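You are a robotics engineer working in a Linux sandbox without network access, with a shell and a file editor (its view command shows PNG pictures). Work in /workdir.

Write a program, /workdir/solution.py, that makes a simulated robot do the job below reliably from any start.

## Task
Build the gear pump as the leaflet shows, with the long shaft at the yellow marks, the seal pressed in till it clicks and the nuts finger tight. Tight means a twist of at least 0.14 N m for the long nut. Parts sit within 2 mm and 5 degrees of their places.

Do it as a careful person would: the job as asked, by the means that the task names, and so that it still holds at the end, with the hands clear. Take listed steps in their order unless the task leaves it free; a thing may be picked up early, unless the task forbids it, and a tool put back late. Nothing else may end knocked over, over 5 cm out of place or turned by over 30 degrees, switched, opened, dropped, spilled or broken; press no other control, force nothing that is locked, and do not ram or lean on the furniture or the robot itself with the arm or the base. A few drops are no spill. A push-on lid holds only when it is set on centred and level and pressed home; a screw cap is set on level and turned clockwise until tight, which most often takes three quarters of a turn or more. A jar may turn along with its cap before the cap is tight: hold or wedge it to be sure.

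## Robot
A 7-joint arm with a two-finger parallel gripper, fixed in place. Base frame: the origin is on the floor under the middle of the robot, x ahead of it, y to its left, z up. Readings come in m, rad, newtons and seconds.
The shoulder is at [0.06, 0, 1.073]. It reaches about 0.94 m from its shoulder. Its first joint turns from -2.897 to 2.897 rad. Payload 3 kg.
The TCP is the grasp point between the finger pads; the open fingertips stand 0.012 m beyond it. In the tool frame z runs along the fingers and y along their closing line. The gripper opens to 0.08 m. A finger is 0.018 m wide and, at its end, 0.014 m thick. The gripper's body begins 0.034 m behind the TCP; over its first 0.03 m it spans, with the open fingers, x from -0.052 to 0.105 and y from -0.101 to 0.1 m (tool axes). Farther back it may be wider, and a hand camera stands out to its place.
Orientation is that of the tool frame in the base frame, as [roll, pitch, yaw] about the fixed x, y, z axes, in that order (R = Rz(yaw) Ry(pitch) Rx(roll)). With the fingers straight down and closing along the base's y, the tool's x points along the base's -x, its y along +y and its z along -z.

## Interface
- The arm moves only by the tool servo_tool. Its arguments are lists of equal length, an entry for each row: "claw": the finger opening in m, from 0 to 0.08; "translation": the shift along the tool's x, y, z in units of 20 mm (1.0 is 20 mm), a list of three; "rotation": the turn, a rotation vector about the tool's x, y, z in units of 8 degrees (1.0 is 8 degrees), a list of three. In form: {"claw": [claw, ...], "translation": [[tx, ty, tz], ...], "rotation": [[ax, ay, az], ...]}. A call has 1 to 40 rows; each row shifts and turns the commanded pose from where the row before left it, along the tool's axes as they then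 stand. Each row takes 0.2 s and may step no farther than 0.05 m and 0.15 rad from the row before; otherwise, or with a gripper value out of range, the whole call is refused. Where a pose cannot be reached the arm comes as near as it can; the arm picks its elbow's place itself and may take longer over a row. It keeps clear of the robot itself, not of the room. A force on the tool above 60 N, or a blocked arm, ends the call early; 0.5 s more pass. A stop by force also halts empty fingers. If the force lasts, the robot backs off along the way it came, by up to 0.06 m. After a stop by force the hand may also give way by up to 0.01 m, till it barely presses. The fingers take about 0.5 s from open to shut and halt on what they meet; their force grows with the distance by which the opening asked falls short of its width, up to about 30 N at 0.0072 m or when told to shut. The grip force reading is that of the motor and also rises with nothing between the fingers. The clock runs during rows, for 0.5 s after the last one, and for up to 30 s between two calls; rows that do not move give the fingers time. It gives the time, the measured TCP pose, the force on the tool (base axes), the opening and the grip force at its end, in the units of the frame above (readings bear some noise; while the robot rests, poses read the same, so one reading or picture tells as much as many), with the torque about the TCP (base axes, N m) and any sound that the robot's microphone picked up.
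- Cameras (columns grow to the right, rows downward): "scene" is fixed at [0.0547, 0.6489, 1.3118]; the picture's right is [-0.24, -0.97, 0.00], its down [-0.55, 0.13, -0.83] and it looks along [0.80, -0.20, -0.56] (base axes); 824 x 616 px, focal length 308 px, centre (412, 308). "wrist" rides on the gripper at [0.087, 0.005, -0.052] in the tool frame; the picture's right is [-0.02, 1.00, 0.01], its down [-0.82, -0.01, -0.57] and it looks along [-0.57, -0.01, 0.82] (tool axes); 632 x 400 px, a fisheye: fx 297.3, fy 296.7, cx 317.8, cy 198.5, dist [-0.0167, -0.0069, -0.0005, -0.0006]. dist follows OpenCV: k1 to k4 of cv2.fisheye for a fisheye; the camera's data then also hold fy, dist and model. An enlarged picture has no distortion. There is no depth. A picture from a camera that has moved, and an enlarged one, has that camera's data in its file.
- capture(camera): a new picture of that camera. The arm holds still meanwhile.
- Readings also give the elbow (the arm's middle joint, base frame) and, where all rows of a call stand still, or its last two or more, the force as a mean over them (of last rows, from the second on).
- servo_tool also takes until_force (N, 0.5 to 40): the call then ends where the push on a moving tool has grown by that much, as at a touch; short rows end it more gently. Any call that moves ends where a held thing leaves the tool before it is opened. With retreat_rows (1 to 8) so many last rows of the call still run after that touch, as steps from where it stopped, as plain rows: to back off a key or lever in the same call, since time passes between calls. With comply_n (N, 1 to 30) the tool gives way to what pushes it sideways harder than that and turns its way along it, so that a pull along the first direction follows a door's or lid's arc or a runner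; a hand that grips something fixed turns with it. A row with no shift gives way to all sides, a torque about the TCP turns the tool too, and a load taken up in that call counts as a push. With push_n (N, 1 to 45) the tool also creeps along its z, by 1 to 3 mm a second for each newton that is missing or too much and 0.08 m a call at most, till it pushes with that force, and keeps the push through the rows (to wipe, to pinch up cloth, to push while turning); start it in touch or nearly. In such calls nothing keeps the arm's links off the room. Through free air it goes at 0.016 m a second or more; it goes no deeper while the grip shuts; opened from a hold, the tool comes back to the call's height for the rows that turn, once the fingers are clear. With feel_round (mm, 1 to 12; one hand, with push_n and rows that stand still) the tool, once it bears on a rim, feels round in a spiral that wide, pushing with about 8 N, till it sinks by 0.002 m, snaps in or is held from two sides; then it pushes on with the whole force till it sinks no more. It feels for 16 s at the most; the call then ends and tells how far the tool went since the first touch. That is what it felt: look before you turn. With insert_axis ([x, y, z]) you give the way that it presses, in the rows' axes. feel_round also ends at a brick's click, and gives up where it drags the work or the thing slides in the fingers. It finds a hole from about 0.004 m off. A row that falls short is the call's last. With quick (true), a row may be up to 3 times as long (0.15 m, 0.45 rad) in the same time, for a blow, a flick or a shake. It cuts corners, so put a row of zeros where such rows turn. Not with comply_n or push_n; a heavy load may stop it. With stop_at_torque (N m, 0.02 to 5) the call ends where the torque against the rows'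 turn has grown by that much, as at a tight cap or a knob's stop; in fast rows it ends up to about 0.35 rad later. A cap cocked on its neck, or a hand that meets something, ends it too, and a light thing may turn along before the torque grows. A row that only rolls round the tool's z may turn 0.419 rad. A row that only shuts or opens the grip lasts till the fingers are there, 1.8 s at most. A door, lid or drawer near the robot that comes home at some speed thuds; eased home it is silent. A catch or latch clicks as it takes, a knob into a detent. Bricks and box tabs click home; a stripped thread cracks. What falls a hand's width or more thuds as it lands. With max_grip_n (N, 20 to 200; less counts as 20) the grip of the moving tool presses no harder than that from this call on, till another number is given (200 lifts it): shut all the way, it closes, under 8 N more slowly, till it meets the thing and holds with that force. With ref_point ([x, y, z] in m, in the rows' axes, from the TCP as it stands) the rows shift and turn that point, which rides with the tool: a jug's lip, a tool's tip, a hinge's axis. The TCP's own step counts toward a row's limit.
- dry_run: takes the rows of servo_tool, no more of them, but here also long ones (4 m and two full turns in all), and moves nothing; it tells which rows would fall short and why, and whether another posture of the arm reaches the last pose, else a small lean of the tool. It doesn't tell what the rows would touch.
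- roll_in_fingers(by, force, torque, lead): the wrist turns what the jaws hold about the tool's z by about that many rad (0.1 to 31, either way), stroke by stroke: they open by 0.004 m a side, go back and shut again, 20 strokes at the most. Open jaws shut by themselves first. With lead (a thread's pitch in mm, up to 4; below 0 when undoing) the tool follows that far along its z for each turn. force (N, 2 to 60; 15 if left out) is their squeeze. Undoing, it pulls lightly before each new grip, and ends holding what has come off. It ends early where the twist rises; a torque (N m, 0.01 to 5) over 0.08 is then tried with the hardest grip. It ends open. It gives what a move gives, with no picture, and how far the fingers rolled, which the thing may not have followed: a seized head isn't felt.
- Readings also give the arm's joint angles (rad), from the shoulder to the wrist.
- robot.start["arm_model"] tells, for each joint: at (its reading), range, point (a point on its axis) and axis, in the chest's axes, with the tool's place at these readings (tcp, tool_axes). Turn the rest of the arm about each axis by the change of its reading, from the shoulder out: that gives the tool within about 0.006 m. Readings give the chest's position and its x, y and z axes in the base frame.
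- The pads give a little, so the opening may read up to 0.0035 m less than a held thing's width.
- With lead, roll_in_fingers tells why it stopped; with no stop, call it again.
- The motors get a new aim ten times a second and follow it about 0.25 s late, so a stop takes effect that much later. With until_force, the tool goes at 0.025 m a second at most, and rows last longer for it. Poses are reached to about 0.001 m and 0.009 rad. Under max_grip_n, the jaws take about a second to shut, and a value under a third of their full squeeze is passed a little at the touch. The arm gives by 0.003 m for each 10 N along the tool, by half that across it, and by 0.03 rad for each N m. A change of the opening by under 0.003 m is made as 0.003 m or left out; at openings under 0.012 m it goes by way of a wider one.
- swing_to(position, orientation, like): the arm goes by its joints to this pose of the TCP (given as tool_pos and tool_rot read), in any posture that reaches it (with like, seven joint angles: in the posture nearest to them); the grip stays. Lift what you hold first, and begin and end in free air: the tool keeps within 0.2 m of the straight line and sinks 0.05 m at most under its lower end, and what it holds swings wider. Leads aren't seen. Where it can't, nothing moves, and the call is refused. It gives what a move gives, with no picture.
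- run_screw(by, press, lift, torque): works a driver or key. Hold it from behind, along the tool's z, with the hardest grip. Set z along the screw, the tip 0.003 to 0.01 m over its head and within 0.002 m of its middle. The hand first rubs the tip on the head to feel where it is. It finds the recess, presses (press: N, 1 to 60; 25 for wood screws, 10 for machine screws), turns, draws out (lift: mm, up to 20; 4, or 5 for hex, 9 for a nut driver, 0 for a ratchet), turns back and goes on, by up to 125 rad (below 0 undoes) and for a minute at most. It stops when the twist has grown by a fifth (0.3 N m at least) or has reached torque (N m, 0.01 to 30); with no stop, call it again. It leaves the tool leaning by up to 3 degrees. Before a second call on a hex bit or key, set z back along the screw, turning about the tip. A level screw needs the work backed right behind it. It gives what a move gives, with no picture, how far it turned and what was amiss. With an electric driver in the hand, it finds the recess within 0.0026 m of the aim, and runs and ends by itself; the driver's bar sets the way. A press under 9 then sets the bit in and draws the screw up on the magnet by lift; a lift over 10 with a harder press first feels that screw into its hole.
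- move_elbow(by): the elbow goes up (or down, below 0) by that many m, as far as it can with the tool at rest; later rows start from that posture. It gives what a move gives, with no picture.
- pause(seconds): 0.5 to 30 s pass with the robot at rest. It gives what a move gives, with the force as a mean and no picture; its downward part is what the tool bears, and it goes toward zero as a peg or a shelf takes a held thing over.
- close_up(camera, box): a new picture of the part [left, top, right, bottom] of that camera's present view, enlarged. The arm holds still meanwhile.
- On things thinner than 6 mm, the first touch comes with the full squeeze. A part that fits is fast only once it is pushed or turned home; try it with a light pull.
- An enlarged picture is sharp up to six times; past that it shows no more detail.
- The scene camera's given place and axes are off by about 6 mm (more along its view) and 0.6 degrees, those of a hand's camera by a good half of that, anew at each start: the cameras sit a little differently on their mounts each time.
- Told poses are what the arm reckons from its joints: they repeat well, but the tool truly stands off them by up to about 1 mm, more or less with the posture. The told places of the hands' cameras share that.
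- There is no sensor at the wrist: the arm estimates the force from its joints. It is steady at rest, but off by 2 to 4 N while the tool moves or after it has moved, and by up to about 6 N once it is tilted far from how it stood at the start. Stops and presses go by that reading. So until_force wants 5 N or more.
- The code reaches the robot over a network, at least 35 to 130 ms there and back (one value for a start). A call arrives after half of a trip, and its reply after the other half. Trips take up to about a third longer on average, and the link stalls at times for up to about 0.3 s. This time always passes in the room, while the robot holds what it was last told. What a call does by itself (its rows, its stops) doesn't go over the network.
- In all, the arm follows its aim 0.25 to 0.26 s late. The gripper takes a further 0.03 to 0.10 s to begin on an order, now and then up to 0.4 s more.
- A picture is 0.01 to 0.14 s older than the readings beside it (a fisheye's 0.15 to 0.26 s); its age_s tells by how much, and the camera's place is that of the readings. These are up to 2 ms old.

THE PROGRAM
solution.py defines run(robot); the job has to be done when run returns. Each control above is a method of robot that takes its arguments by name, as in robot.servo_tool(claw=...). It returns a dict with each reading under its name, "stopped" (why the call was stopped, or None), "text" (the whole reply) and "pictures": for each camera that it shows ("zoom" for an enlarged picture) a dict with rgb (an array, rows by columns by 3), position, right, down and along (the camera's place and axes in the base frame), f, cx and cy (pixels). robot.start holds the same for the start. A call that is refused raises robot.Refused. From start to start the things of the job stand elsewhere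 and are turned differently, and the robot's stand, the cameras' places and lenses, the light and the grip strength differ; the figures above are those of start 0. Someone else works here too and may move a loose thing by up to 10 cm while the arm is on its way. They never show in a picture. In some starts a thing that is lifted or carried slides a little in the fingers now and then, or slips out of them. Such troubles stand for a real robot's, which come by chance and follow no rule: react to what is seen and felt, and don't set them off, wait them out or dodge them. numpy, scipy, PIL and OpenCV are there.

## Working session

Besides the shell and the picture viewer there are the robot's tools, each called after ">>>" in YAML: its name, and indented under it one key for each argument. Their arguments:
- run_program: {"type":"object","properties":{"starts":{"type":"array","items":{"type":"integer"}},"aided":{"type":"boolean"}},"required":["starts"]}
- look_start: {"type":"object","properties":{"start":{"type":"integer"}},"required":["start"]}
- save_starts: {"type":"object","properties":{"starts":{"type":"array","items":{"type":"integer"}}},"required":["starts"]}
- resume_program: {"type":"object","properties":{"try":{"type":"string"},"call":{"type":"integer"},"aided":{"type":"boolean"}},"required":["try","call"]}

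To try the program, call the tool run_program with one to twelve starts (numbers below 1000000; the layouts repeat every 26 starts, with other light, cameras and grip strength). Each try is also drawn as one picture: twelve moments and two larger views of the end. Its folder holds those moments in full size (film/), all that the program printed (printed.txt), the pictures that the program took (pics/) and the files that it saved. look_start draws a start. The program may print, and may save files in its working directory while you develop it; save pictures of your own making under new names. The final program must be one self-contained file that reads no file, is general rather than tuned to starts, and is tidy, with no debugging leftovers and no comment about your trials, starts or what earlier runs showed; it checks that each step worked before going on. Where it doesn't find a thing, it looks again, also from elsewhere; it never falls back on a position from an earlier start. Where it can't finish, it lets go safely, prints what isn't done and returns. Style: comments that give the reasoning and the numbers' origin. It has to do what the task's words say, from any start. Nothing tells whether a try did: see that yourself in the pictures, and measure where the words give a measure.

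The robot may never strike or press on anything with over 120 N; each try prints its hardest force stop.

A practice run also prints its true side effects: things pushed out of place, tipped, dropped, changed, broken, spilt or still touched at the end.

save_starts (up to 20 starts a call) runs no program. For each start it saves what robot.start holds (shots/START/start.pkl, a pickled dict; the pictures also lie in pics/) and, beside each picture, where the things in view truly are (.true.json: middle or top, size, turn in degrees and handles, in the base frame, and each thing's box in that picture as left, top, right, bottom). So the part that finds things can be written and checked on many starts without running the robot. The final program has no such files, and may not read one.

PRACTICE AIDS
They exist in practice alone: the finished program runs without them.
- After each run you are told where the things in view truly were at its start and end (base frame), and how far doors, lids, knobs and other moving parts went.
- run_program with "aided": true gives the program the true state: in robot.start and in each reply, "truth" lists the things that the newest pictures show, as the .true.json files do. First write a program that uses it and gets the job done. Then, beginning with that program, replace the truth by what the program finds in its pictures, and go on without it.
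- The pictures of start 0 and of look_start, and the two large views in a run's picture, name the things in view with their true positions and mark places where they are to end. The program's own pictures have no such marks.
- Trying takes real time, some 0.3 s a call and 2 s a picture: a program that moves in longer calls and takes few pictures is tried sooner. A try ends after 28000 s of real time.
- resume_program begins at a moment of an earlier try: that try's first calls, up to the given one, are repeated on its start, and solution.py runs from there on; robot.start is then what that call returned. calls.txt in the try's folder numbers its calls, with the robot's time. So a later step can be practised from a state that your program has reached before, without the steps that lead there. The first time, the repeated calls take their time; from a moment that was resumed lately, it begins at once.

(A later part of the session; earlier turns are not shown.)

View /workdir/tmp/a.png

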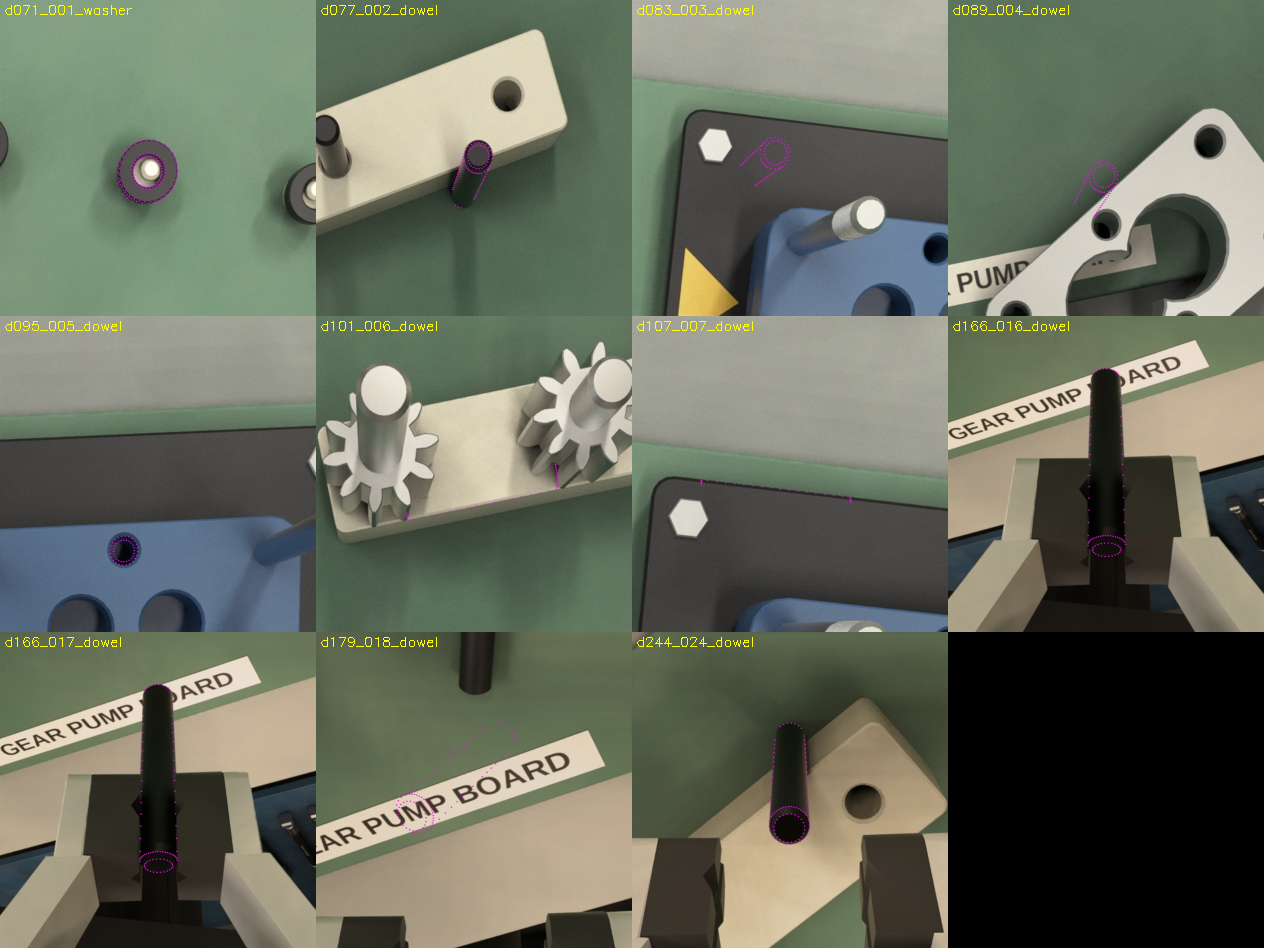

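```bash
cd /workdir && wc -l src/* && cat src/10_geometry.py src/20_shapes.py
```

```text
  104 src/10_geometry.py
  223 src/20_shapes.py
  240 src/30_vision.py
  212 src/40_arm.py
  191 src/50_bench.py
  180 src/60_plan.py
  200 src/70_scout.py
  311 src/80_job.py
 1661 total
import itertools
from dataclasses import dataclass, replace

import cv2
import numpy as np
from numpy.linalg import norm
from scipy.optimize import least_squares
from scipy.spatial.transform import Rotation

# ------------------------------------------------------------------ geometry

X, Y, Z = np.eye(3)


def rot(vector):
    return cv2.Rodrigues(np.asarray(vector, float))[0]


def rotvec(R):
    return Rotation.from_matrix(R).as_rotvec()


def unit(v):
    return v / np.maximum(norm(v, axis=-1, keepdims=True), 1e-12)


def heading(v):
    return np.arctan2(v[1], v[0])


def angle(a, b):
    return np.arctan2(norm(np.cross(a, b)), a @ b)


def wrap(a, period=2 * np.pi):
    return (a + period / 2) % period - period / 2


def aligning(a, b):
    """The shortest turn that takes direction a to direction b."""
    return rot(unit(np.cross(a, b)) * angle(a, b))


def down(yaw, pitch=0.0, roll=0.0):
    """Tool axes: fingers down, the camera's side toward yaw, then leant about the tool's y and x."""
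    return rot(Z * yaw) @ rot(X * np.pi) @ rot(Y * pitch) @ rot(X * roll)


def grid(*axes):
    return np.stack(np.meshgrid(*axes, indexing="ij"), -1).reshape(-1, len(axes)).astype(float)


def span(low, high, step):
    return np.linspace(low, high, int(np.ceil((high - low) / step)) + 1)


class Pose:
    """A rigid placement; `pose @ points` and `pose @ pose` apply it, `pose + shift` moves it."""

    def __init__(self, p=(0, 0, 0), R=np.eye(3)):
        self.p, self.R = np.array(p, float), np.array(R, float)

    def __matmul__(self, other):
        if isinstance(other, Pose):
            return Pose(self @ other.p, self.R @ other.R)
        return self.p + np.asarray(other, float) @ self.R.T

    def __add__(self, shift):
        return Pose(self.p + shift, self.R)

    @property
    def axis(self):
        return self.R[:, 2]

    def inv(self):
        return Pose(-self.p @ self.R, self.R.T)

    def turned(self, vector):
        """Turned about its own axes."""
        return Pose(self.p, self.R @ rot(vector))

    def nudged(self, x):
        """Moved in its own axes by x[:3] mm and x[3:6] mrad (units of like effect, for fitting)."""
        return self @ Pose(x[:3], rot(np.asarray(x[3:6]) / 1000))

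    def twist(self):
        return np.r_[self.p, rotvec(self.R) * 1000]


@dataclass
class Box:
    pose: Pose
    half: np.ndarray

    def hides(self, eye, points):
        start = self.pose.inv() @ eye
        rays = self.pose.inv() @ points - start
        crossings = (np.array([-self.half, self.half]) - start)[:, None] / np.where(rays == 0, 1e-9, rays)
        return crossings.min(0).max(1).clip(0) < crossings.max(0).min(1).clip(None, 1)


def box(frame, low, high):
    low, high = np.array(low, float), np.array(high, float)
    return Box(frame @ Pose((low + high) / 2), abs(high - low) / 2)

# ------------------------------------------------------------------ the kit
# Dimensions were measured on rectified close-ups of the kit at its largest size. A kit is scaled as
# a whole, and the scale is measured on the jig. A part's frame has its origin in the part's middle.
#
# An outline is an array with a row for each sample of an edge: its point, its tangent, two normals
# that both must face the camera for it to show, and, for the flank of a cylinder, a signed radius
# (the point is then on the axis).

STUDS = [(u, v) for v in (19, -19) for u in (-42, 42)]
BORES = [(-13.5, 0), (13.5, 0)]  # the first is the one that both yellow marks point at
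DOWEL_HOLES = [(0, 21.5), (0, -21.5)]
STUD_TOP, MAT, TABLE = 62.5, -42.0, -50.0  # heights over the rear cover's face
MARKS = np.array([[(-26.2, -54.1), (-0.8, -54.1), (-13.5, -34.8)], [(-75.1, -16.2), (-75.1, 16.2), (-54.8, 0)]])
MARK_HEIGHT = -25.7


def edge(points, tangents, first=Z, second=None, radius=0.0):
    columns = np.broadcast_arrays(points, tangents, first, first if second is None else second)
    return np.c_[np.hstack(columns), np.full(len(points), radius)]


def spokes(n, phase=0.5):
    a = (np.arange(n) + phase) * 2 * np.pi / n
    return np.c_[np.cos(a), np.sin(a), np.zeros(n)]


def circle(centre, r, n=24):
    return edge(centre + spokes(n) * r, np.cross(Z, spokes(n)))


def hole(centre, r, chamfer, n=24):
    out = spokes(n, 0)
    throat = edge(centre + out * r - Z * chamfer, np.cross(Z, out), Z, unit(Z - out))
    return np.r_[circle(centre, r + chamfer, n), throat]


def rod_end(z, r, chamfer, n=24):
    out = spokes(2 * n, 0.25)
    shoulder = out * r + Z * (z - chamfer), np.cross(Z, out)
    return np.r_[circle(Z * z, r - chamfer, n), edge(*shoulder, unit(Z + out))[::2], edge(*shoulder, out)[1::2]]


def flanks(r, low, high, n, free_end=0):
    """A cylinder's silhouette; for a shaft, free_end tells on which side of its gear it stands out."""
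    return np.vstack([edge(np.linspace(low, high, n)[:, None] * Z, Z, Z * free_end, radius=side * r) for side in (1, -1)])


def polygon(corners, z, n, margin=0.2, lean=0.0):
    """The straight sides of a level polygon; lean turns the face that they bound outward."""
    corners = np.c_[np.asarray(corners)[:, :2], np.full(len(corners), z)]
    sides = []
    for a, b in zip(corners, np.roll(corners, -1, 0)):
        out = unit(np.cross(b - a, Z))
        out *= np.sign(out @ (a - corners.mean(0)))
        points = a + np.linspace(margin, 1 - margin, n)[:, None] * (b - a)
        sides.append(edge(points, unit(b - a), Z * np.cos(lean) + out * np.sin(lean)))
    return np.vstack(sides)


def rectangle(u, v):
    return np.array([(u, v), (-u, v), (-u, -v), (u, -v)])


def both_ends(*outlines):
    top = np.vstack(outlines)
    return np.r_[top, top * np.r_[np.tile([1, 1, -1], 4), 1]]


def ring_outline(height, outer, outer_chamfer, inner, inner_chamfer):
    ends = both_ends(rod_end(height / 2, outer, outer_chamfer, 32), hole(Z * height / 2, inner, inner_chamfer, 32))
    return np.r_[ends, flanks(outer, -height / 3, height / 3, int(height / 2))]


def nut_outline():
    corner = spokes(6, 0)
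    ribs = [edge(corner * 7.5 + Z * z, Z, corner) for z in span(-5, 5, 2)]
    ends = both_ends(hole(Z * 7, 4.3, 0.65), polygon(corner * 7.0, 7, 5),
                     polygon(corner * 7.5, 6.55, 3, lean=np.pi / 4), polygon(corner * 7.5, 6.55, 4, lean=np.pi / 2))
    return np.vstack([ends] + ribs)


def slab_outline(height, *holes):
    z = height / 2
    holes = [hole(np.r_[at, z], r, 0.8, 16 if r < 10 else 32) for places, r in ((STUDS, 4.5),) + holes for at in places]
    return np.vstack(holes + [polygon(rectangle(51.45, 28.5), z, 14),
                              polygon(rectangle(52, 29), 0.6 - z, 8, lean=np.pi / 2)])


def housing_outline():
    rims = [hole(np.r_[at, 10], 16.4, 0.8, 40) for at in BORES]
    eight = [rim[rim[:, 0] * np.sign(at[0]) > 2] for rim, at in zip(rims, BORES)]
    return np.vstack([slab_outline(20, (DOWEL_HOLES, 4.2))] + eight)


def cover_outline():
    label = polygon(rectangle(12, 5.5) + (18, 0), 11, 5)
    return np.r_[slab_outline(22, (BORES[:1], 10.9)), label]


def gear_outline(height):
    foot, face = -height / 2, 36.7 - height / 2
    flank = np.array([(9.6, 1.5, face), (11.8, 1.72, face), (13.2, 1.65, face), (14.4, 1.2, face), (15.6, 0.55, face)])
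    half = edge((flank[1:] + flank[:-1]) / 2, unit(np.diff(flank, axis=0)))
    tooth = np.r_[half, half * np.r_[np.tile([1, -1, 1], 4), 1]]
    teeth = [edge(tooth[:, :3] @ R.T, tooth[:, 3:6] @ R.T) for R in (rot(Z * k * np.pi / 5) for k in range(10))]
    tips = [edge(spokes(10, 0) * 15.8 + Z * (face - depth), Z, unit(spokes(10, 0) - 0.5 * Z)) for depth in (3, 8, 12, 17)]
    shafts = [both_ends(rod_end(-foot, 6, 1.2, 32)), flanks(6, face + 3, -foot - 3, 10, 1), flanks(6, foot + 2, foot + 10, 4, -1)]
    return np.vstack(teeth + tips + shafts)


def jig_outline():
    parts = [circle(np.r_[at, 0], 9.9, 48) for at in BORES] + [circle(np.r_[at, 0], 4.85) for at in DOWEL_HOLES]
    parts += [circle(np.r_[at, STUD_TOP], 3.0) for at in STUDS]
    parts += [polygon(spokes(6, 0)[:, :2] * 5.5 + at, -24.65, 3) for at in rectangle(69, 49)]  # bolt heads
    return np.vstack(parts + [polygon(mark, MARK_HEIGHT, 12) for mark in MARKS])


def jig_silhouette():
    """Coarser edges, for views in which the pump or a held part hides most of the fine ones."""
    studs = [flanks(3.9, 4, 60, 15) + np.r_[at, np.zeros(11)] for at in STUDS]
    return np.vstack(studs + [polygon(rectangle(79.2, 59.2), MARK_HEIGHT, 24, 0.07)])


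def scaled(outline, scale):
    return outline * np.r_[[scale] * 3, [1] * 9, scale]


@dataclass(eq=False)
class Kind:
    name: str
    size: np.ndarray
    grip: float  # its width between the fingers
    bite: float  # how much of its height, from the top, the fingers cover
    lean: float  # how far the hand may be pitched against its axis while fitting it
    drop: float  # how far above its home it may be let go: it must be well on its guide by then
    period: float  # the turn about its axis after which it is the same again; 0 if it is round
    two_way: bool  # whether either end may be up
    outline: np.ndarray

    @property
    def height(self):
        return self.size[2]

    @property
    def slab(self):
        return self.size[0] > 1.5 * self.size[1]

    @property
    def blur(self):
        """How far off a template may lie and still be matched."""
        return max(0.8, self.size[0] / 35)

    @property
    def hover(self):
        """From how far above its grip the hand looks at it."""
        return self.bite + 14

    @property
    def wobble(self):
        """About how far, in mrad, it may tilt over the mat's edge without toppling."""
        return min(200, 4000 / self.height)

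    @property
    def sketch(self):
        return self.outline[::len(self.outline) // 260 * 2 + 1]

    @property
    def solids(self):
        """Its bulk as blocks or cylinders: the height of each one's middle, and its size."""
        if "gear" not in self.name:
            return [(0, self.size)]
        scale = self.grip / 12
        return [(0, np.r_[self.grip, self.grip, self.height]), (26.7 * scale - self.height / 2, np.r_[32, 32, 20] * scale)]

    def orientations(self, lying):
        """The ways in which it may rest, in turns fine enough for a template."""
        if lying:
            whole, step = np.pi if self.two_way else 2 * np.pi, 4 * self.blur / self.size.max()
            return [rot(Z * yaw) @ rot(X * np.pi / 2) for yaw in span(0, whole, step)[1:]]
        return [rot(Z * yaw) for yaw in span(0, self.period, 4 * self.blur / self.size[0])[bool(self.period):]]

    def at_scale(self, scale):
        return replace(self, size=np.array(self.size) * scale, grip=self.grip * scale, bite=self.bite * scale,
                       outline=scaled(self.outline, scale))


KINDS = [
    Kind("bush", (18, 18, 13.5), 18, 5.5, 0.35, 10.5, 0, True, ring_outline(13.5, 9, 0.75, 6.2, 0.7)),
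    Kind("dowel", (8, 8, 48), 8, 15, 0.5, 8, 0, True, np.r_[both_ends(rod_end(24, 4, 1)), flanks(4, -21, 21, 16)]),
    Kind("side plate", (104, 58, 4), 58, 6, 0.2, 14, np.pi, True, slab_outline(4, (DOWEL_HOLES, 4.2), (BORES, 6.3))),
    Kind("housing", (104, 58, 20), 58, 16, 0.2, 6, np.pi, True, housing_outline()),
    Kind("drive gear", (32, 32, 76), 12, 15, 0.35, 10, np.pi / 5, False, gear_outline(76)),
    Kind("idler gear", (32, 32, 53.6), 12, 12, 0.35, 10, np.pi / 5, False, gear_outline(53.6)),
    Kind("cover", (104, 58, 22), 58, 17, 0.2, 3, 2 * np.pi, False, cover_outline()),
    Kind("seal", (21.5, 21.5, 10), 21.5, 6, 0.35, 7, 0, True, ring_outline(10, 10.75, 1.0, 6.3, 0.65)),
    Kind("washer", (18, 18, 4), 18, 5, 0.2, 5, 0, True, ring_outline(4, 9, 0.35, 4.4, 0.55)),
    Kind("nut", (15, 15, 14), 13, 12, 0, 5, np.pi / 3, True, nut_outline()),
]


@dataclass
class Step:
    name: str
    place: tuple
    home: float  # the height of the part's middle when it is home
    entry: float  # and when it first meets what guides it there


# The leaflet's steps; the nuts go on crosswise.
STEPS = [Step(name, place, home, entry) for name, places, home, entry in (
    ("bush", BORES, -7.5, 7),
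    ("dowel", DOWEL_HOLES, 10, 24),
    ("side plate", [(0, 0)], 2, 64.5),
    ("housing", [(0, 0)], 14, 72.5),
    ("drive gear", BORES[:1], 25.3, 45.5),
    ("idler gear", BORES[1:], 13.8, 34),
    ("side plate", [(0, 0)], 25.8, 65.5),
    ("cover", [(0, 0)], 38.8, 74.5),
    ("seal", BORES[:1], 47, 68.5),
    ("washer", STUDS, 51.5, 64.5),
    ("nut", [STUDS[i] for i in (0, 3, 1, 2)], 60.6, 69.5),
) for place in places]
```

```bash
cd /workdir && cat src/30_vision.py src/40_arm.py
```

```text
# ------------------------------------------------------------------ vision

DIRECTIONS = 8  # edge directions told apart, 22.5 degrees each


def camera_pose(picture):
    u, _, vt = np.linalg.svd(np.c_[picture["right"], picture["down"], picture["along"]])
    return Pose(np.array(picture["position"]) * 1000, u @ vt)


def showing(outline, eye):
    """The points and tangents of an outline that show from eye, given in the outline's frame."""
    points, tangents, radius = outline[:, :3], outline[:, 3:6], outline[:, 12:]
    sight = unit(eye - points)
    across = np.cross(tangents, sight)
    # A face within 12 degrees of edge-on is too narrow for its two edges to be told apart.
    facing = np.minimum((outline[:, 6:9] * sight).sum(1), (outline[:, 9:12] * sight).sum(1))
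    shows = np.where(radius[:, 0] == 0, facing > 0.2, (norm(across, axis=1) > 0.2) & (facing > -0.5))
    return (points + unit(across) * radius)[shows], tangents[shows]


class View:
    """An enlarged picture: these have no distortion, so a pinhole describes them."""

    def __init__(self, picture, correction):
        self.rgb = picture["rgb"]
        self.blockers = []  # boxes that hide what lies in or behind them
        self.told = camera_pose(picture)
        self.pose = self.told.nudged(correction)
        self.f = picture["f"]
        self.centre = np.array([picture["cx"], picture["cy"]]) - 0.5
        self.size = np.array(self.rgb.shape[1::-1])
        self.smooth = cv2.GaussianBlur(self.rgb.astype(np.float32), (0, 0), 0.8)
        self.pyramid = []

    def project(self, points):
        q = (points - self.pose.p) @ self.pose.R
        return self.centre + self.f * q[..., :2] / np.maximum(q[..., 2:], 1)

    def rays(self, pixels):
        return np.c_[(pixels - self.centre) / self.f, np.ones(len(pixels))] @ self.pose.R.T

    def on_level(self, pixels, z):
        rays = self.rays(pixels)
        return self.pose.p + rays * (z - self.pose.p[2]) / np.minimum(rays[:, 2:], -0.05)

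    def inside(self, pixels, margin=4):
        return ((pixels > margin) & (pixels < self.size - 1 - margin)).all(-1)

    def sees(self, points):
        seen = self.inside(self.project(points))
        for blocker in self.blockers:
            seen &= ~blocker.hides(self.pose.p, points)
        return seen

    def colours(self, pixels):
        at = pixels.astype(np.float32).reshape(-1, pixels.shape[-2], 2)
        found = cv2.remap(self.smooth, at, None, cv2.INTER_CUBIC, borderMode=cv2.BORDER_REPLICATE)
        return found.reshape(pixels.shape[:-1] + (3,))

    def edge_map(self, level):
        """For each direction, how surely (0 to 255) such an edge runs within about 2**level pixels."""
        if not self.pyramid:
            gx, gy = (cv2.Sobel(self.smooth, -1, dx, 1 - dx, scale=0.25) for dx in (1, 0))
            xx, xy, yy = (cv2.transform(a * b, np.full((1, 3), 1 / 3)) for a, b in ((gx, gx), (gx, gy), (gy, gy)))
            faint = 16 + 6 * np.median((xx + yy)[::4, ::4])  # most pixels are blank, so their median is the grain
            layers = []
            for a in np.arange(DIRECTIONS) * 2 * np.pi / DIRECTIONS:
                match = (np.cos(a) * (yy - xx) - 2 * np.sin(a) * xy).clip(0) / (xx + yy + faint)
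                layers.append((255 * match ** 2).astype(np.uint8))
            for _ in range(7):
                self.pyramid.append(np.array([cv2.GaussianBlur(m, (3, 3), 0) for m in layers]))
                layers = [cv2.dilate(m, np.ones((3, 3)))[::2, ::2] for m in layers]
        return self.pyramid[level]

    def agreement(self, pixels, directions, tolerance):
        """The share of an outline (last axis) that lies within about tolerance pixels of a like edge."""
        level = int(np.clip(np.round(np.log2(max(tolerance, 1))), 0, 6))
        edges = self.edge_map(level)
        at = (pixels / 2 ** level + 0.5).astype(np.int32).clip(0, np.array(edges.shape[:0:-1]) - 1)
        return (edges[directions, at[..., 1], at[..., 0]] * self.inside(pixels)).mean(-1) / 255

    def trace(self, pose, points, tangents):
        """Where the points of a placed outline fall, and which way its edges run there."""
        pixels = self.project(pose @ points)
        return pixels, unit(self.project(pose @ (points + tangents * 0.05)) - pixels)

    def nearest_edges(self, pixels, normals, reach):
        """How far along each normal the nearest edge lies, in pixels; NaN where there is none."""
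        steps = np.arange(-reach - 1.5, reach + 1.6, 0.5)
        profile = self.colours(pixels[:, None] + normals[:, None] * steps[:, None])
        slope = np.sqrt(((profile[:, 2:] - profile[:, :-2]) ** 2).mean(2))
        before, here, after = slope[:, :-2], slope[:, 1:-1], slope[:, 2:]
        peaks = (here >= before) & (here > after) & (here > 2) & self.inside(pixels)[:, None]
        offsets = steps[2:-2] + 0.25 * (before - after) / np.minimum(before - 2 * here + after, -1e-6)
        best = np.arange(len(pixels)), (peaks * np.sqrt(here) * np.exp(-(steps[2:-2] / reach) ** 2)).argmax(1)
        return np.where(peaks[best], offsets[best], np.nan)


def direction_bins(along):
    return np.round(np.arctan2(along[:, 1], along[:, 0]) / np.pi * DIRECTIONS).astype(int) % DIRECTIONS


def visible(views, pose, outline):
    """For each view that shows some of the outline: the view, those points, their tangents and their share."""
    for view in views:
        points, tangents = showing(outline, pose.inv() @ view.pose.p)
        seen = view.sees(pose @ points)
        if seen.sum() > 5:
            yield view, points[seen], tangents[seen], seen.mean()


def match(views, pose, outline, tolerance=0.15):
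    """How well (0 to 1) the outline, which is true to about 0.15 mm, fits; a view with little of it counts for less."""
    total = 0.0
    for view, points, tangents, share in visible(views, pose, outline):
        pixels, along = view.trace(pose, points, tangents)
        near = tolerance * view.f / norm(pose.p - view.pose.p)
        total += view.agreement(pixels, direction_bins(along), near) * min(1, 3 * share)
    return total / max(1, len(views))


def search(views, pose, outline, spread, samples):
    """The best pose in a cloud that shrinks round its best members (the cross-entropy method)."""
    random = np.random.default_rng(0)
    cloud = random.normal(size=(samples, 6)) * spread
    centre = np.zeros(6)
    for _ in range(12):
        turns = Rotation.from_rotvec(cloud[:, 3:] / 1000).as_matrix()
        score, blur = -0.002 * ((cloud / spread) ** 2).sum(1), 0
        for view, points, tangents, _ in visible(views, pose.nudged(centre), outline):
            some = random.permutation(len(points))[:120]
            along = view.trace(pose.nudged(centre), points[some], tangents[some])[1]
            pixels = view.project(pose @ (points[some] @ turns.transpose(0, 2, 1) + cloud[:, None, :3]))
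            scatter = pixels[:50].std(0).mean()
            score += view.agreement(pixels, direction_bins(along), scatter / 4) / len(views)
            blur = max(blur, scatter)
        best = cloud[np.argsort(-score)[:max(20, samples // 40)]]
        centre = best[0]
        if blur < 1.5:
            break
        steps = random.normal(size=(samples, len(best))) @ (best - best.mean(0)) / np.sqrt(len(best))
        cloud = best[random.integers(len(best) // 2, size=samples)] + 0.7 * steps
        cloud[0] = centre
    return pose.nudged(centre)


def polish(views, pose, outline, prior, spread):
    """Gauss-Newton on the distances to the nearest edges, with Cauchy weights against stray ones."""
    for reach in (3, 3, 2, 2, 1.5, 1.5):
        rows, errors = [np.diag(1 / spread)], [-(prior.inv() @ pose).twist() / spread]
        for view, points, tangents, _ in visible(views, pose, outline):
            pixels, along = view.trace(pose, points, tangents)
            normals = along[:, ::-1] * (1, -1)
            offsets = view.nearest_edges(pixels, normals, reach)
            slopes = [((view.project(pose.nudged(d * 0.01) @ points) - pixels) * normals).sum(1) for d in np.eye(6)]
            found = np.isfinite(offsets)
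            weights = 1 / np.hypot(1, offsets[found] * 3 / reach)
            rows.append(np.array(slopes).T[found] * 100 * weights[:, None])
            errors.append(offsets[found] * weights)
        pose = pose.nudged(np.linalg.lstsq(np.vstack(rows), np.concatenate(errors), rcond=None)[0])
    return pose


def fit(views, guess, outline, spread, samples=1000):
    """The outline's pose and its match; spread is the guess's uncertainty, in mm and mrad in its own axes."""
    spread = np.array(spread, float)
    pose = polish(views, search(views, guess, outline, spread, samples), outline, guess, spread)
    return pose, match(views, pose, outline)


def yellow_patches(rgb, least_area):
    """Contours of the bright yellow patches that lie on a dark ground, as the jig's marks do."""
    r, g, b = cv2.split(cv2.GaussianBlur(rgb.astype(np.float32), (0, 0), 0.8))
    yellowness = (np.minimum(r, 1.2 * g) - b) / (r + g + b + 60)  # a ratio, so that dim light does no harm
    for level in (0.2, 0.12, 0.28):  # for neutral, bluish and yellowish light
        for contour in cv2.findContours((yellowness > level).astype(np.uint8), cv2.RETR_LIST, cv2.CHAIN_APPROX_NONE)[0]:
            if least_area < cv2.contourArea(contour) < 100 * least_area:
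                inner = cv2.drawContours(np.zeros(r.shape, np.uint8), [contour], 0, 1, -1)
                rim = cv2.dilate(inner, np.ones((9, 9))) > cv2.dilate(inner, np.ones((3, 3)))
                if np.median(g[rim]) < 0.6 * np.median(g[inner > 0]):
                    yield contour[:, 0].astype(np.float32)


def jig_guesses(view, scale):
    """Level poses of the jig that explain a pair of yellow triangles; their spacing gives the distance."""
    marks, triangles = MARKS * scale, []
    for patch in yellow_patches(view.rgb, 150):
        area, corners = cv2.minEnclosingTriangle(patch[:, None])
        if cv2.contourArea(patch) > 0.8 * area:
            triangles.append(view.on_level(corners[:, 0], view.pose.p[2] - 1) - view.pose.p)
    between = marks[1].mean(0) - marks[0].mean(0)
    for first, second in itertools.permutations(triangles, 2):
        seen = second.mean(0) - first.mean(0)
        depth, R = norm(between) / norm(seen), rot(Z * (heading(seen) - heading(between)))
        jig = Pose(view.pose.p + first.mean(0) * depth - R @ np.r_[marks[0].mean(0), MARK_HEIGHT * scale], R)
        corners = jig.inv() @ (view.pose.p + np.r_[first, second] * depth)
        if norm(corners[:, None, :2] - marks.reshape(-1, 2), axis=2).min(1).max() < 4:
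            yield jig


def right_colour(view, kind, pose):
    """Brass and the seal's rubber are at least 0.24 warm, all else 0.1 at most; black parts are half as light as the mat."""
    core = spokes(12) * (kind.size[0] / 2 - 1.5) + Z * np.tile((-0.1, 0.2, 0.5), 4)[:, None] * kind.height
    r, g, b = view.colours(view.project(pose @ core)).T
    warm, dark = r - b > 0.16 * (r + g + b), g < 0.75 * np.median(view.rgb[::16, ::16, 1])
    right = warm if kind.name in ("bush", "seal") else ~warm & dark if kind.name in ("dowel", "washer") else ~warm
    return right.mean() > 0.45 or right.any() and right.sum() > 0.45 * view.sees(pose @ core).sum()


def sightings(view, kind, orientations, z):
    """Scores and rough poses of likely parts with their middles near height z.

    Within a cell of about 45 mm the perspective hardly changes, so one template is slid over each cell.
    """
    pixel = (view.pose.p[2] - z) / -view.pose.axis[2] / view.f
    level = int(np.clip(np.round(np.log2(kind.blur / pixel)), 1, 5))
    shrink = 2 ** level
    cell, reach = int(45 / pixel / shrink), int(norm(kind.size) / pixel / shrink)
    edges = view.edge_map(level).astype(np.int16)
    edges -= edges.sum(0, dtype=np.int16) // (2 * DIRECTIONS)  # print and clutter have edges every way
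    edges = np.pad(edges, [(0, 0)] + [(reach, reach + cell)] * 2)
    windows = np.lib.stride_tricks.sliding_window_view(edges, (cell, cell), (1, 2))
    for corner in grid(*(range(0, n // shrink, cell) for n in view.size)).astype(int):
        low, high = corner + reach // 2, corner + cell + 3 * reach // 2
        if (edges[:, low[1]:high[1], low[0]:high[0]] > 80).sum() < 2 * reach:
            continue
        centre, best = view.on_level((corner + cell // 2)[None] * shrink, z)[0], (0.12, None)
        for R in orientations:
            pose = Pose(centre, R)
            pixels, along = view.trace(pose, *showing(kind.sketch, pose.inv() @ view.pose.p))
            at = (np.round(pixels / shrink).astype(int) + reach - cell // 2).clip(0, np.array(windows.shape[2:0:-1]) - 1)
            scores = windows[direction_bins(along), at[:, 1], at[:, 0]].sum(0, dtype=np.int32) / (255 * len(at) + 1)
            if scores.max() > best[0]:
                found = corner + np.unravel_index(scores.argmax(), scores.shape)[::-1]
                pose = Pose(view.on_level(found[None] * shrink, z)[0], R)
                best = (scores.max(), pose) if right_colour(view, kind, pose) else best
        if best[1]:
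            yield best

# ------------------------------------------------------------------ the arm


class Trouble(Exception):
    """The job cannot go on; the message says what was seen or felt."""


class Setback(Trouble):
    """An attempt did not work, but another one may."""


class Lost(Setback):
    """A part is not where it was thought to be."""


def surface(low, high, step):
    points = grid(*(span(a, b, step) for a, b in zip(low, high)))
    return points[((points == low) | (points == high)).any(1)]


# The hand in the tool's frame, measured on pictures of it: the body in three widening layers, the cable
# block, the camera, its bracket, the wrist's handle and the round wrist itself.
HAND = np.vstack([surface(low, high, step) for low, high, step in (
    ((-18, -102, -33), (18, 102, -33), 6), ((-20, -102, -48), (20, 102, -48), 7), ((-25, -102, -62), (25, 102, -62), 8),
    ((-54, -17, -80), (-29, 17, -43), 7), ((71, -10, -85), (112, 20, -45), 8), ((30, -17, -72), (72, 20, -72), 8),
    ((-105, -22, -150), (-45, 22, -118), 22))] + [spokes(20) * 48 + Z * z for z in (-97, -135, -175, -220)])
FINGER = np.r_[surface((-9, 0, -6), (9, 13.5, 12), 4.5), grid((-10, -5, 0, 5, 10), (17.5,), (-11,)),
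               grid((-10, -5, 0, 5, 10), (21,), (-16,)), surface((-11, 0, -21), (11, 25, -21), 5.5)]


def hand_points(*openings):
    finger = np.vstack([FINGER + Y * opening / 2 for opening in openings])
    return np.r_[HAND, finger, finger * (1, -1, 1)]


class Arm:
    """The robot's controls in millimetres and whole poses."""

    def __init__(self, robot, start):
        self.robot, self.sounds = robot, ""
        self.note(start)
        self.aim, self.claw = self.pose, min(80.0, self.width)
        self.lens = start["pictures"]["wrist"]
        self.mount = self.pose.inv() @ camera_pose(self.lens)
        self.correction = np.zeros(6)  # of the hand camera's told place, found by calibration
        model, chest = start["arm_model"], np.array(start["chest position"])
        self.home, self.limits, self.axes = (np.array(model[key]) for key in ("at", "range", "axis"))
        self.pivots = (np.array(model["point"]) + chest) * 1000
        self.tool_at_home = Pose((np.array(model["tcp"]) + chest) * 1000, np.array(model["tool_axes"]).T)
        self.shoulder = self.pivots[0]

    def note(self, reply):
        self.reply = reply
        self.pose = Pose(np.array(reply["tool_pos"]) * 1000, Rotation.from_euler("xyz", reply["tool_rot"]).as_matrix())
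        self.joints = np.array(reply["joint angles"])
        self.width = reply["grip_width"] * 1000
        self.force, self.moment = np.array(reply["contact_force"]), np.array(reply["moment"])
        self.sounds += "".join(line for line in reply.get("text", "").splitlines() if line.startswith("heard"))

    def kinematics(self, joints):
        """The tool's pose, the Jacobian (lengths in units of 300 mm, to weigh like angles) and the joints' places."""
        link, axes, pivots = Pose(), [], []
        for axis, pivot, turn in zip(self.axes, self.pivots, joints - self.home):
            axes.append(link.R @ axis)
            pivots.append(link @ pivot)
            R = link.R @ rot(axis * turn)
            link = Pose(pivots[-1] - R @ pivot, R)
        tool = link @ self.tool_at_home
        return tool, np.c_[np.cross(axes, tool.p - pivots) / 300, axes].T, pivots

    def posture(self, pose):
        """Joint angles that reach the pose with the elbow upright, or None."""
        bearing = heading(pose.p - self.shoulder)
        middle = self.limits[6].mean()
        roll = wrap(bearing + np.pi / 2 - heading(pose.R[:, 1]) - middle) + middle
        joints, free = np.array([bearing, 0.5, 0, 1.7, 0, 0.9, roll]), [0, 1, 3, 4, 5, 6]
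        for _ in range(20):
            tool, jacobian, _ = self.kinematics(joints)
            error = np.r_[(pose.p - tool.p) / 300, rotvec(pose.R @ tool.R.T)]
            if norm(error) < 1e-3:
                # The elbow is straight at 0.47 rad; near there the arm cannot follow small moves.
                within = (joints > self.limits[:, 0] + 0.1) & (joints < self.limits[:, 1] - 0.1)
                return joints if within.all() and joints[3] > 0.62 else None
            slopes = jacobian[:, free]
            step = np.linalg.solve(slopes.T @ slopes + 1e-4 * np.eye(6), slopes.T @ error)
            joints[free] += step / max(1, abs(step).max() / 0.4)
        return None

    def stretched(self, pose):
        """The pose, leant outward as little as brings it within reach, and its joint angles or None."""
        outward = unit(np.cross(pose.p - self.shoulder, Z))
        for lean in (0, 0.04, 0.1, 0.2):
            leant = Pose(pose.p, rot(outward * lean) @ pose.R)
            joints = self.posture(leant)
            if joints is not None:
                return leant, joints
        return pose, None

    def forearm(self, joints):
        """Points under the wrist and the forearm, which are up to 65 mm in radius."""
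        pivots = self.kinematics(joints)[2]
        line = np.linspace(pivots[5], pivots[3], 12)[:8]
        return (line[:, None] + 65 * unit(grid((-1, 0, 1), (-1, 0, 1), (-0.7,)))).reshape(-1, 3)

    def swing(self, pose, joints):
        """By the joints, for long ways through free air: unlike rows, this keeps the elbow from drifting."""
        angles = Rotation.from_matrix(pose.R).as_euler("xyz")
        try:
            self.note(self.robot.swing_to(position=(pose.p / 1000).tolist(), orientation=angles.tolist(), like=joints.tolist()))
        except self.robot.Refused:  # then rows have to trace the same way
            way = [self.kinematics(between)[0] for between in np.linspace(self.joints, joints, 7)[1:-1]]
            return next(filter(None, map(self.move, way + [pose])), None)
        self.aim = self.pose if self.reply["stopped"] else pose
        return self.reply["stopped"]

    def follow(self, poses, claws=None, **options):
        """One row for each pose; returns why the call stopped early, or None."""
        claws = [self.claw] * len(poses) if claws is None else claws
        steps = [before.inv() @ after for before, after in zip([self.aim] + poses, poses)]
        self.note(self.robot.servo_tool(claw=[claw / 1000 for claw in claws],
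                                        translation=[(step.p / 20).round(7).tolist() for step in steps],
                                        rotation=[(rotvec(step.R) / np.radians(8)).round(7).tolist() for step in steps],
                                        **options))
        # Rows add to the commanded pose, which a stop resets to the measured one.
        self.aim, self.claw = self.pose if self.reply["stopped"] else poses[-1], claws[-1]
        return self.reply["stopped"]

    def move(self, pose, step=20.0, claw=None, rest=0, **options):
        """In a straight line by rows of step mm, then still for rest rows."""
        self.claw = self.claw if claw is None else float(min(claw, 80))
        shift, spin = pose.p - self.aim.p, rotvec(self.aim.R.T @ pose.R)
        n = int(np.clip(np.ceil(max(norm(shift) / step, norm(spin) / 0.12)), 1, 40 - rest))
        poses = [self.aim.turned(spin * i / n) + shift * i / n for i in range(1, n)]
        return self.follow(poses + [pose] * (1 + rest), **options)

    def press(self, goal, limit, step=3.0):
        """Down the vertical through goal till there, a click, or limit newtons sink it no more; returns the way left.

        Under load the arm gives as if it turned about its shoulder, 0.7 mm for each newton at full reach,
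        which would cock whatever it pushes. So the aim leads by that turn, and what error is left is trimmed.
        """
        hinge = np.cross(Z, goal.p - self.shoulder)
        shift, spin, idle, stalls = np.zeros(3), np.zeros(3), self.force[2], 0
        left, self.sounds = self.pose.p[2] - goal.p[2], ""
        for _ in range(int(left / step) + 40):
            load = self.force[2] - idle
            if left < 0.4 or stalls == 3:
                break
            line = goal + Z * left
            error, twist = line.p - self.pose.p, rotvec(line.R @ self.pose.R.T)
            # The joints stick within 0.3 mm and 4 mrad; trimming that would only make them hunt.
            shift = (shift + 0.6 * (error - error.clip(-0.15, 0.15))).clip(-2.5, 2.5)
            spin = (spin + 0.5 * (twist - twist.clip(-0.004, 0.004))).clip(-0.015, 0.015)
            lag = self.pose.p[2] - self.aim.p[2]
            more = np.clip(0.5 * (limit - load), -step, step if load > 8 else min(step, left + 0.5))
            lead = 0.85 * (lag + more) if load > 4 else 0.0
            sag = rot(hinge * lead / (hinge @ hinge))
            aim = Pose(self.shoulder + sag @ (line.p - self.shoulder) + shift, rot(spin) @ sag @ line.R)
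            stopped = self.move(aim + Z * (lead - lag - more), step=3, rest=1)
            was, left = left, self.pose.p[2] - goal.p[2]
            stalls = stalls + 1 if self.force[2] - idle > limit - 3 and was - left < 0.3 else 0
            if stopped or self.sounds:
                break
        self.move(goal + Z * max(left, 0), step=5, rest=1)
        return left

    def roll(self, by, torque, lead):
        self.note(self.robot.roll_in_fingers(by=by, force=15, torque=torque, lead=lead))
        self.aim, self.claw = self.pose, self.width
        return self.reply["text"]

    def jaws(self, opening):
        self.move(self.aim, claw=opening, rest=2)

    def rest(self):
        """The arm creeps for about a second after a move, and a picture is up to 0.26 s old."""
        self.note(self.robot.pause(seconds=0.8))

    @property
    def camera(self):
        return self.pose @ self.mount.nudged(self.correction)

    def facing(self, point, R, distance):
        """The pose with the tool's axes R from which the hand camera looks straight at the point."""
        return Pose(point - R @ (self.mount @ (Z * distance)), R)

    def bend(self, off):
        """How many pixels from the middle the fisheye draws a ray that is off rad from its axis."""
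        return self.lens["f"] * off * (1 + sum(k * off ** (2 * i + 2) for i, k in enumerate(self.lens["dist"])))

    def sight(self, pixel):
        """The direction in which a pixel of the hand camera looks."""
        offset, angles = pixel - (self.lens["cx"], self.lens["cy"]), span(0, 1.4, 0.02)
        off = np.interp(norm(offset), self.bend(angles), angles)
        return self.camera.R @ np.r_[unit(offset) * np.sin(off), np.cos(off)]

    def zoom(self, point, radius):
        """An enlarged picture from the hand camera of what lies within radius of the point."""
        lens, ray = self.lens, self.camera.inv() @ point
        size = np.array(lens["rgb"].shape[1::-1])
        half = np.clip(lens["f"] * np.arctan(radius / norm(ray)), size[0] / 12, size[1] / 2)  # sharp up to 6 times
        centre = ((lens["cx"], lens["cy"]) + self.bend(angle(ray, Z)) * unit(ray[:2])).clip(half, size - half)
        reply = self.robot.close_up(camera="wrist", box=np.r_[centre - half, centre + half].astype(int).tolist())
        view = View(reply["pictures"]["zoom"], self.correction)
        self.pose = view.told @ self.mount.inv()  # so that the picture and the pose are of one moment
        gap = self.width / 2 + 1
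        for side in (1, -1):
            view.blockers += [box(self.pose, (-9, side * gap, -6), (9, side * (gap + 13), 12)),
                              box(self.pose, (-10, side * (gap + 2), -34), (10, side * (gap + 23), -6))]
        view.blockers.append(box(self.pose, (-17, -101, -90), (17, 101, -34)))
        return view
```

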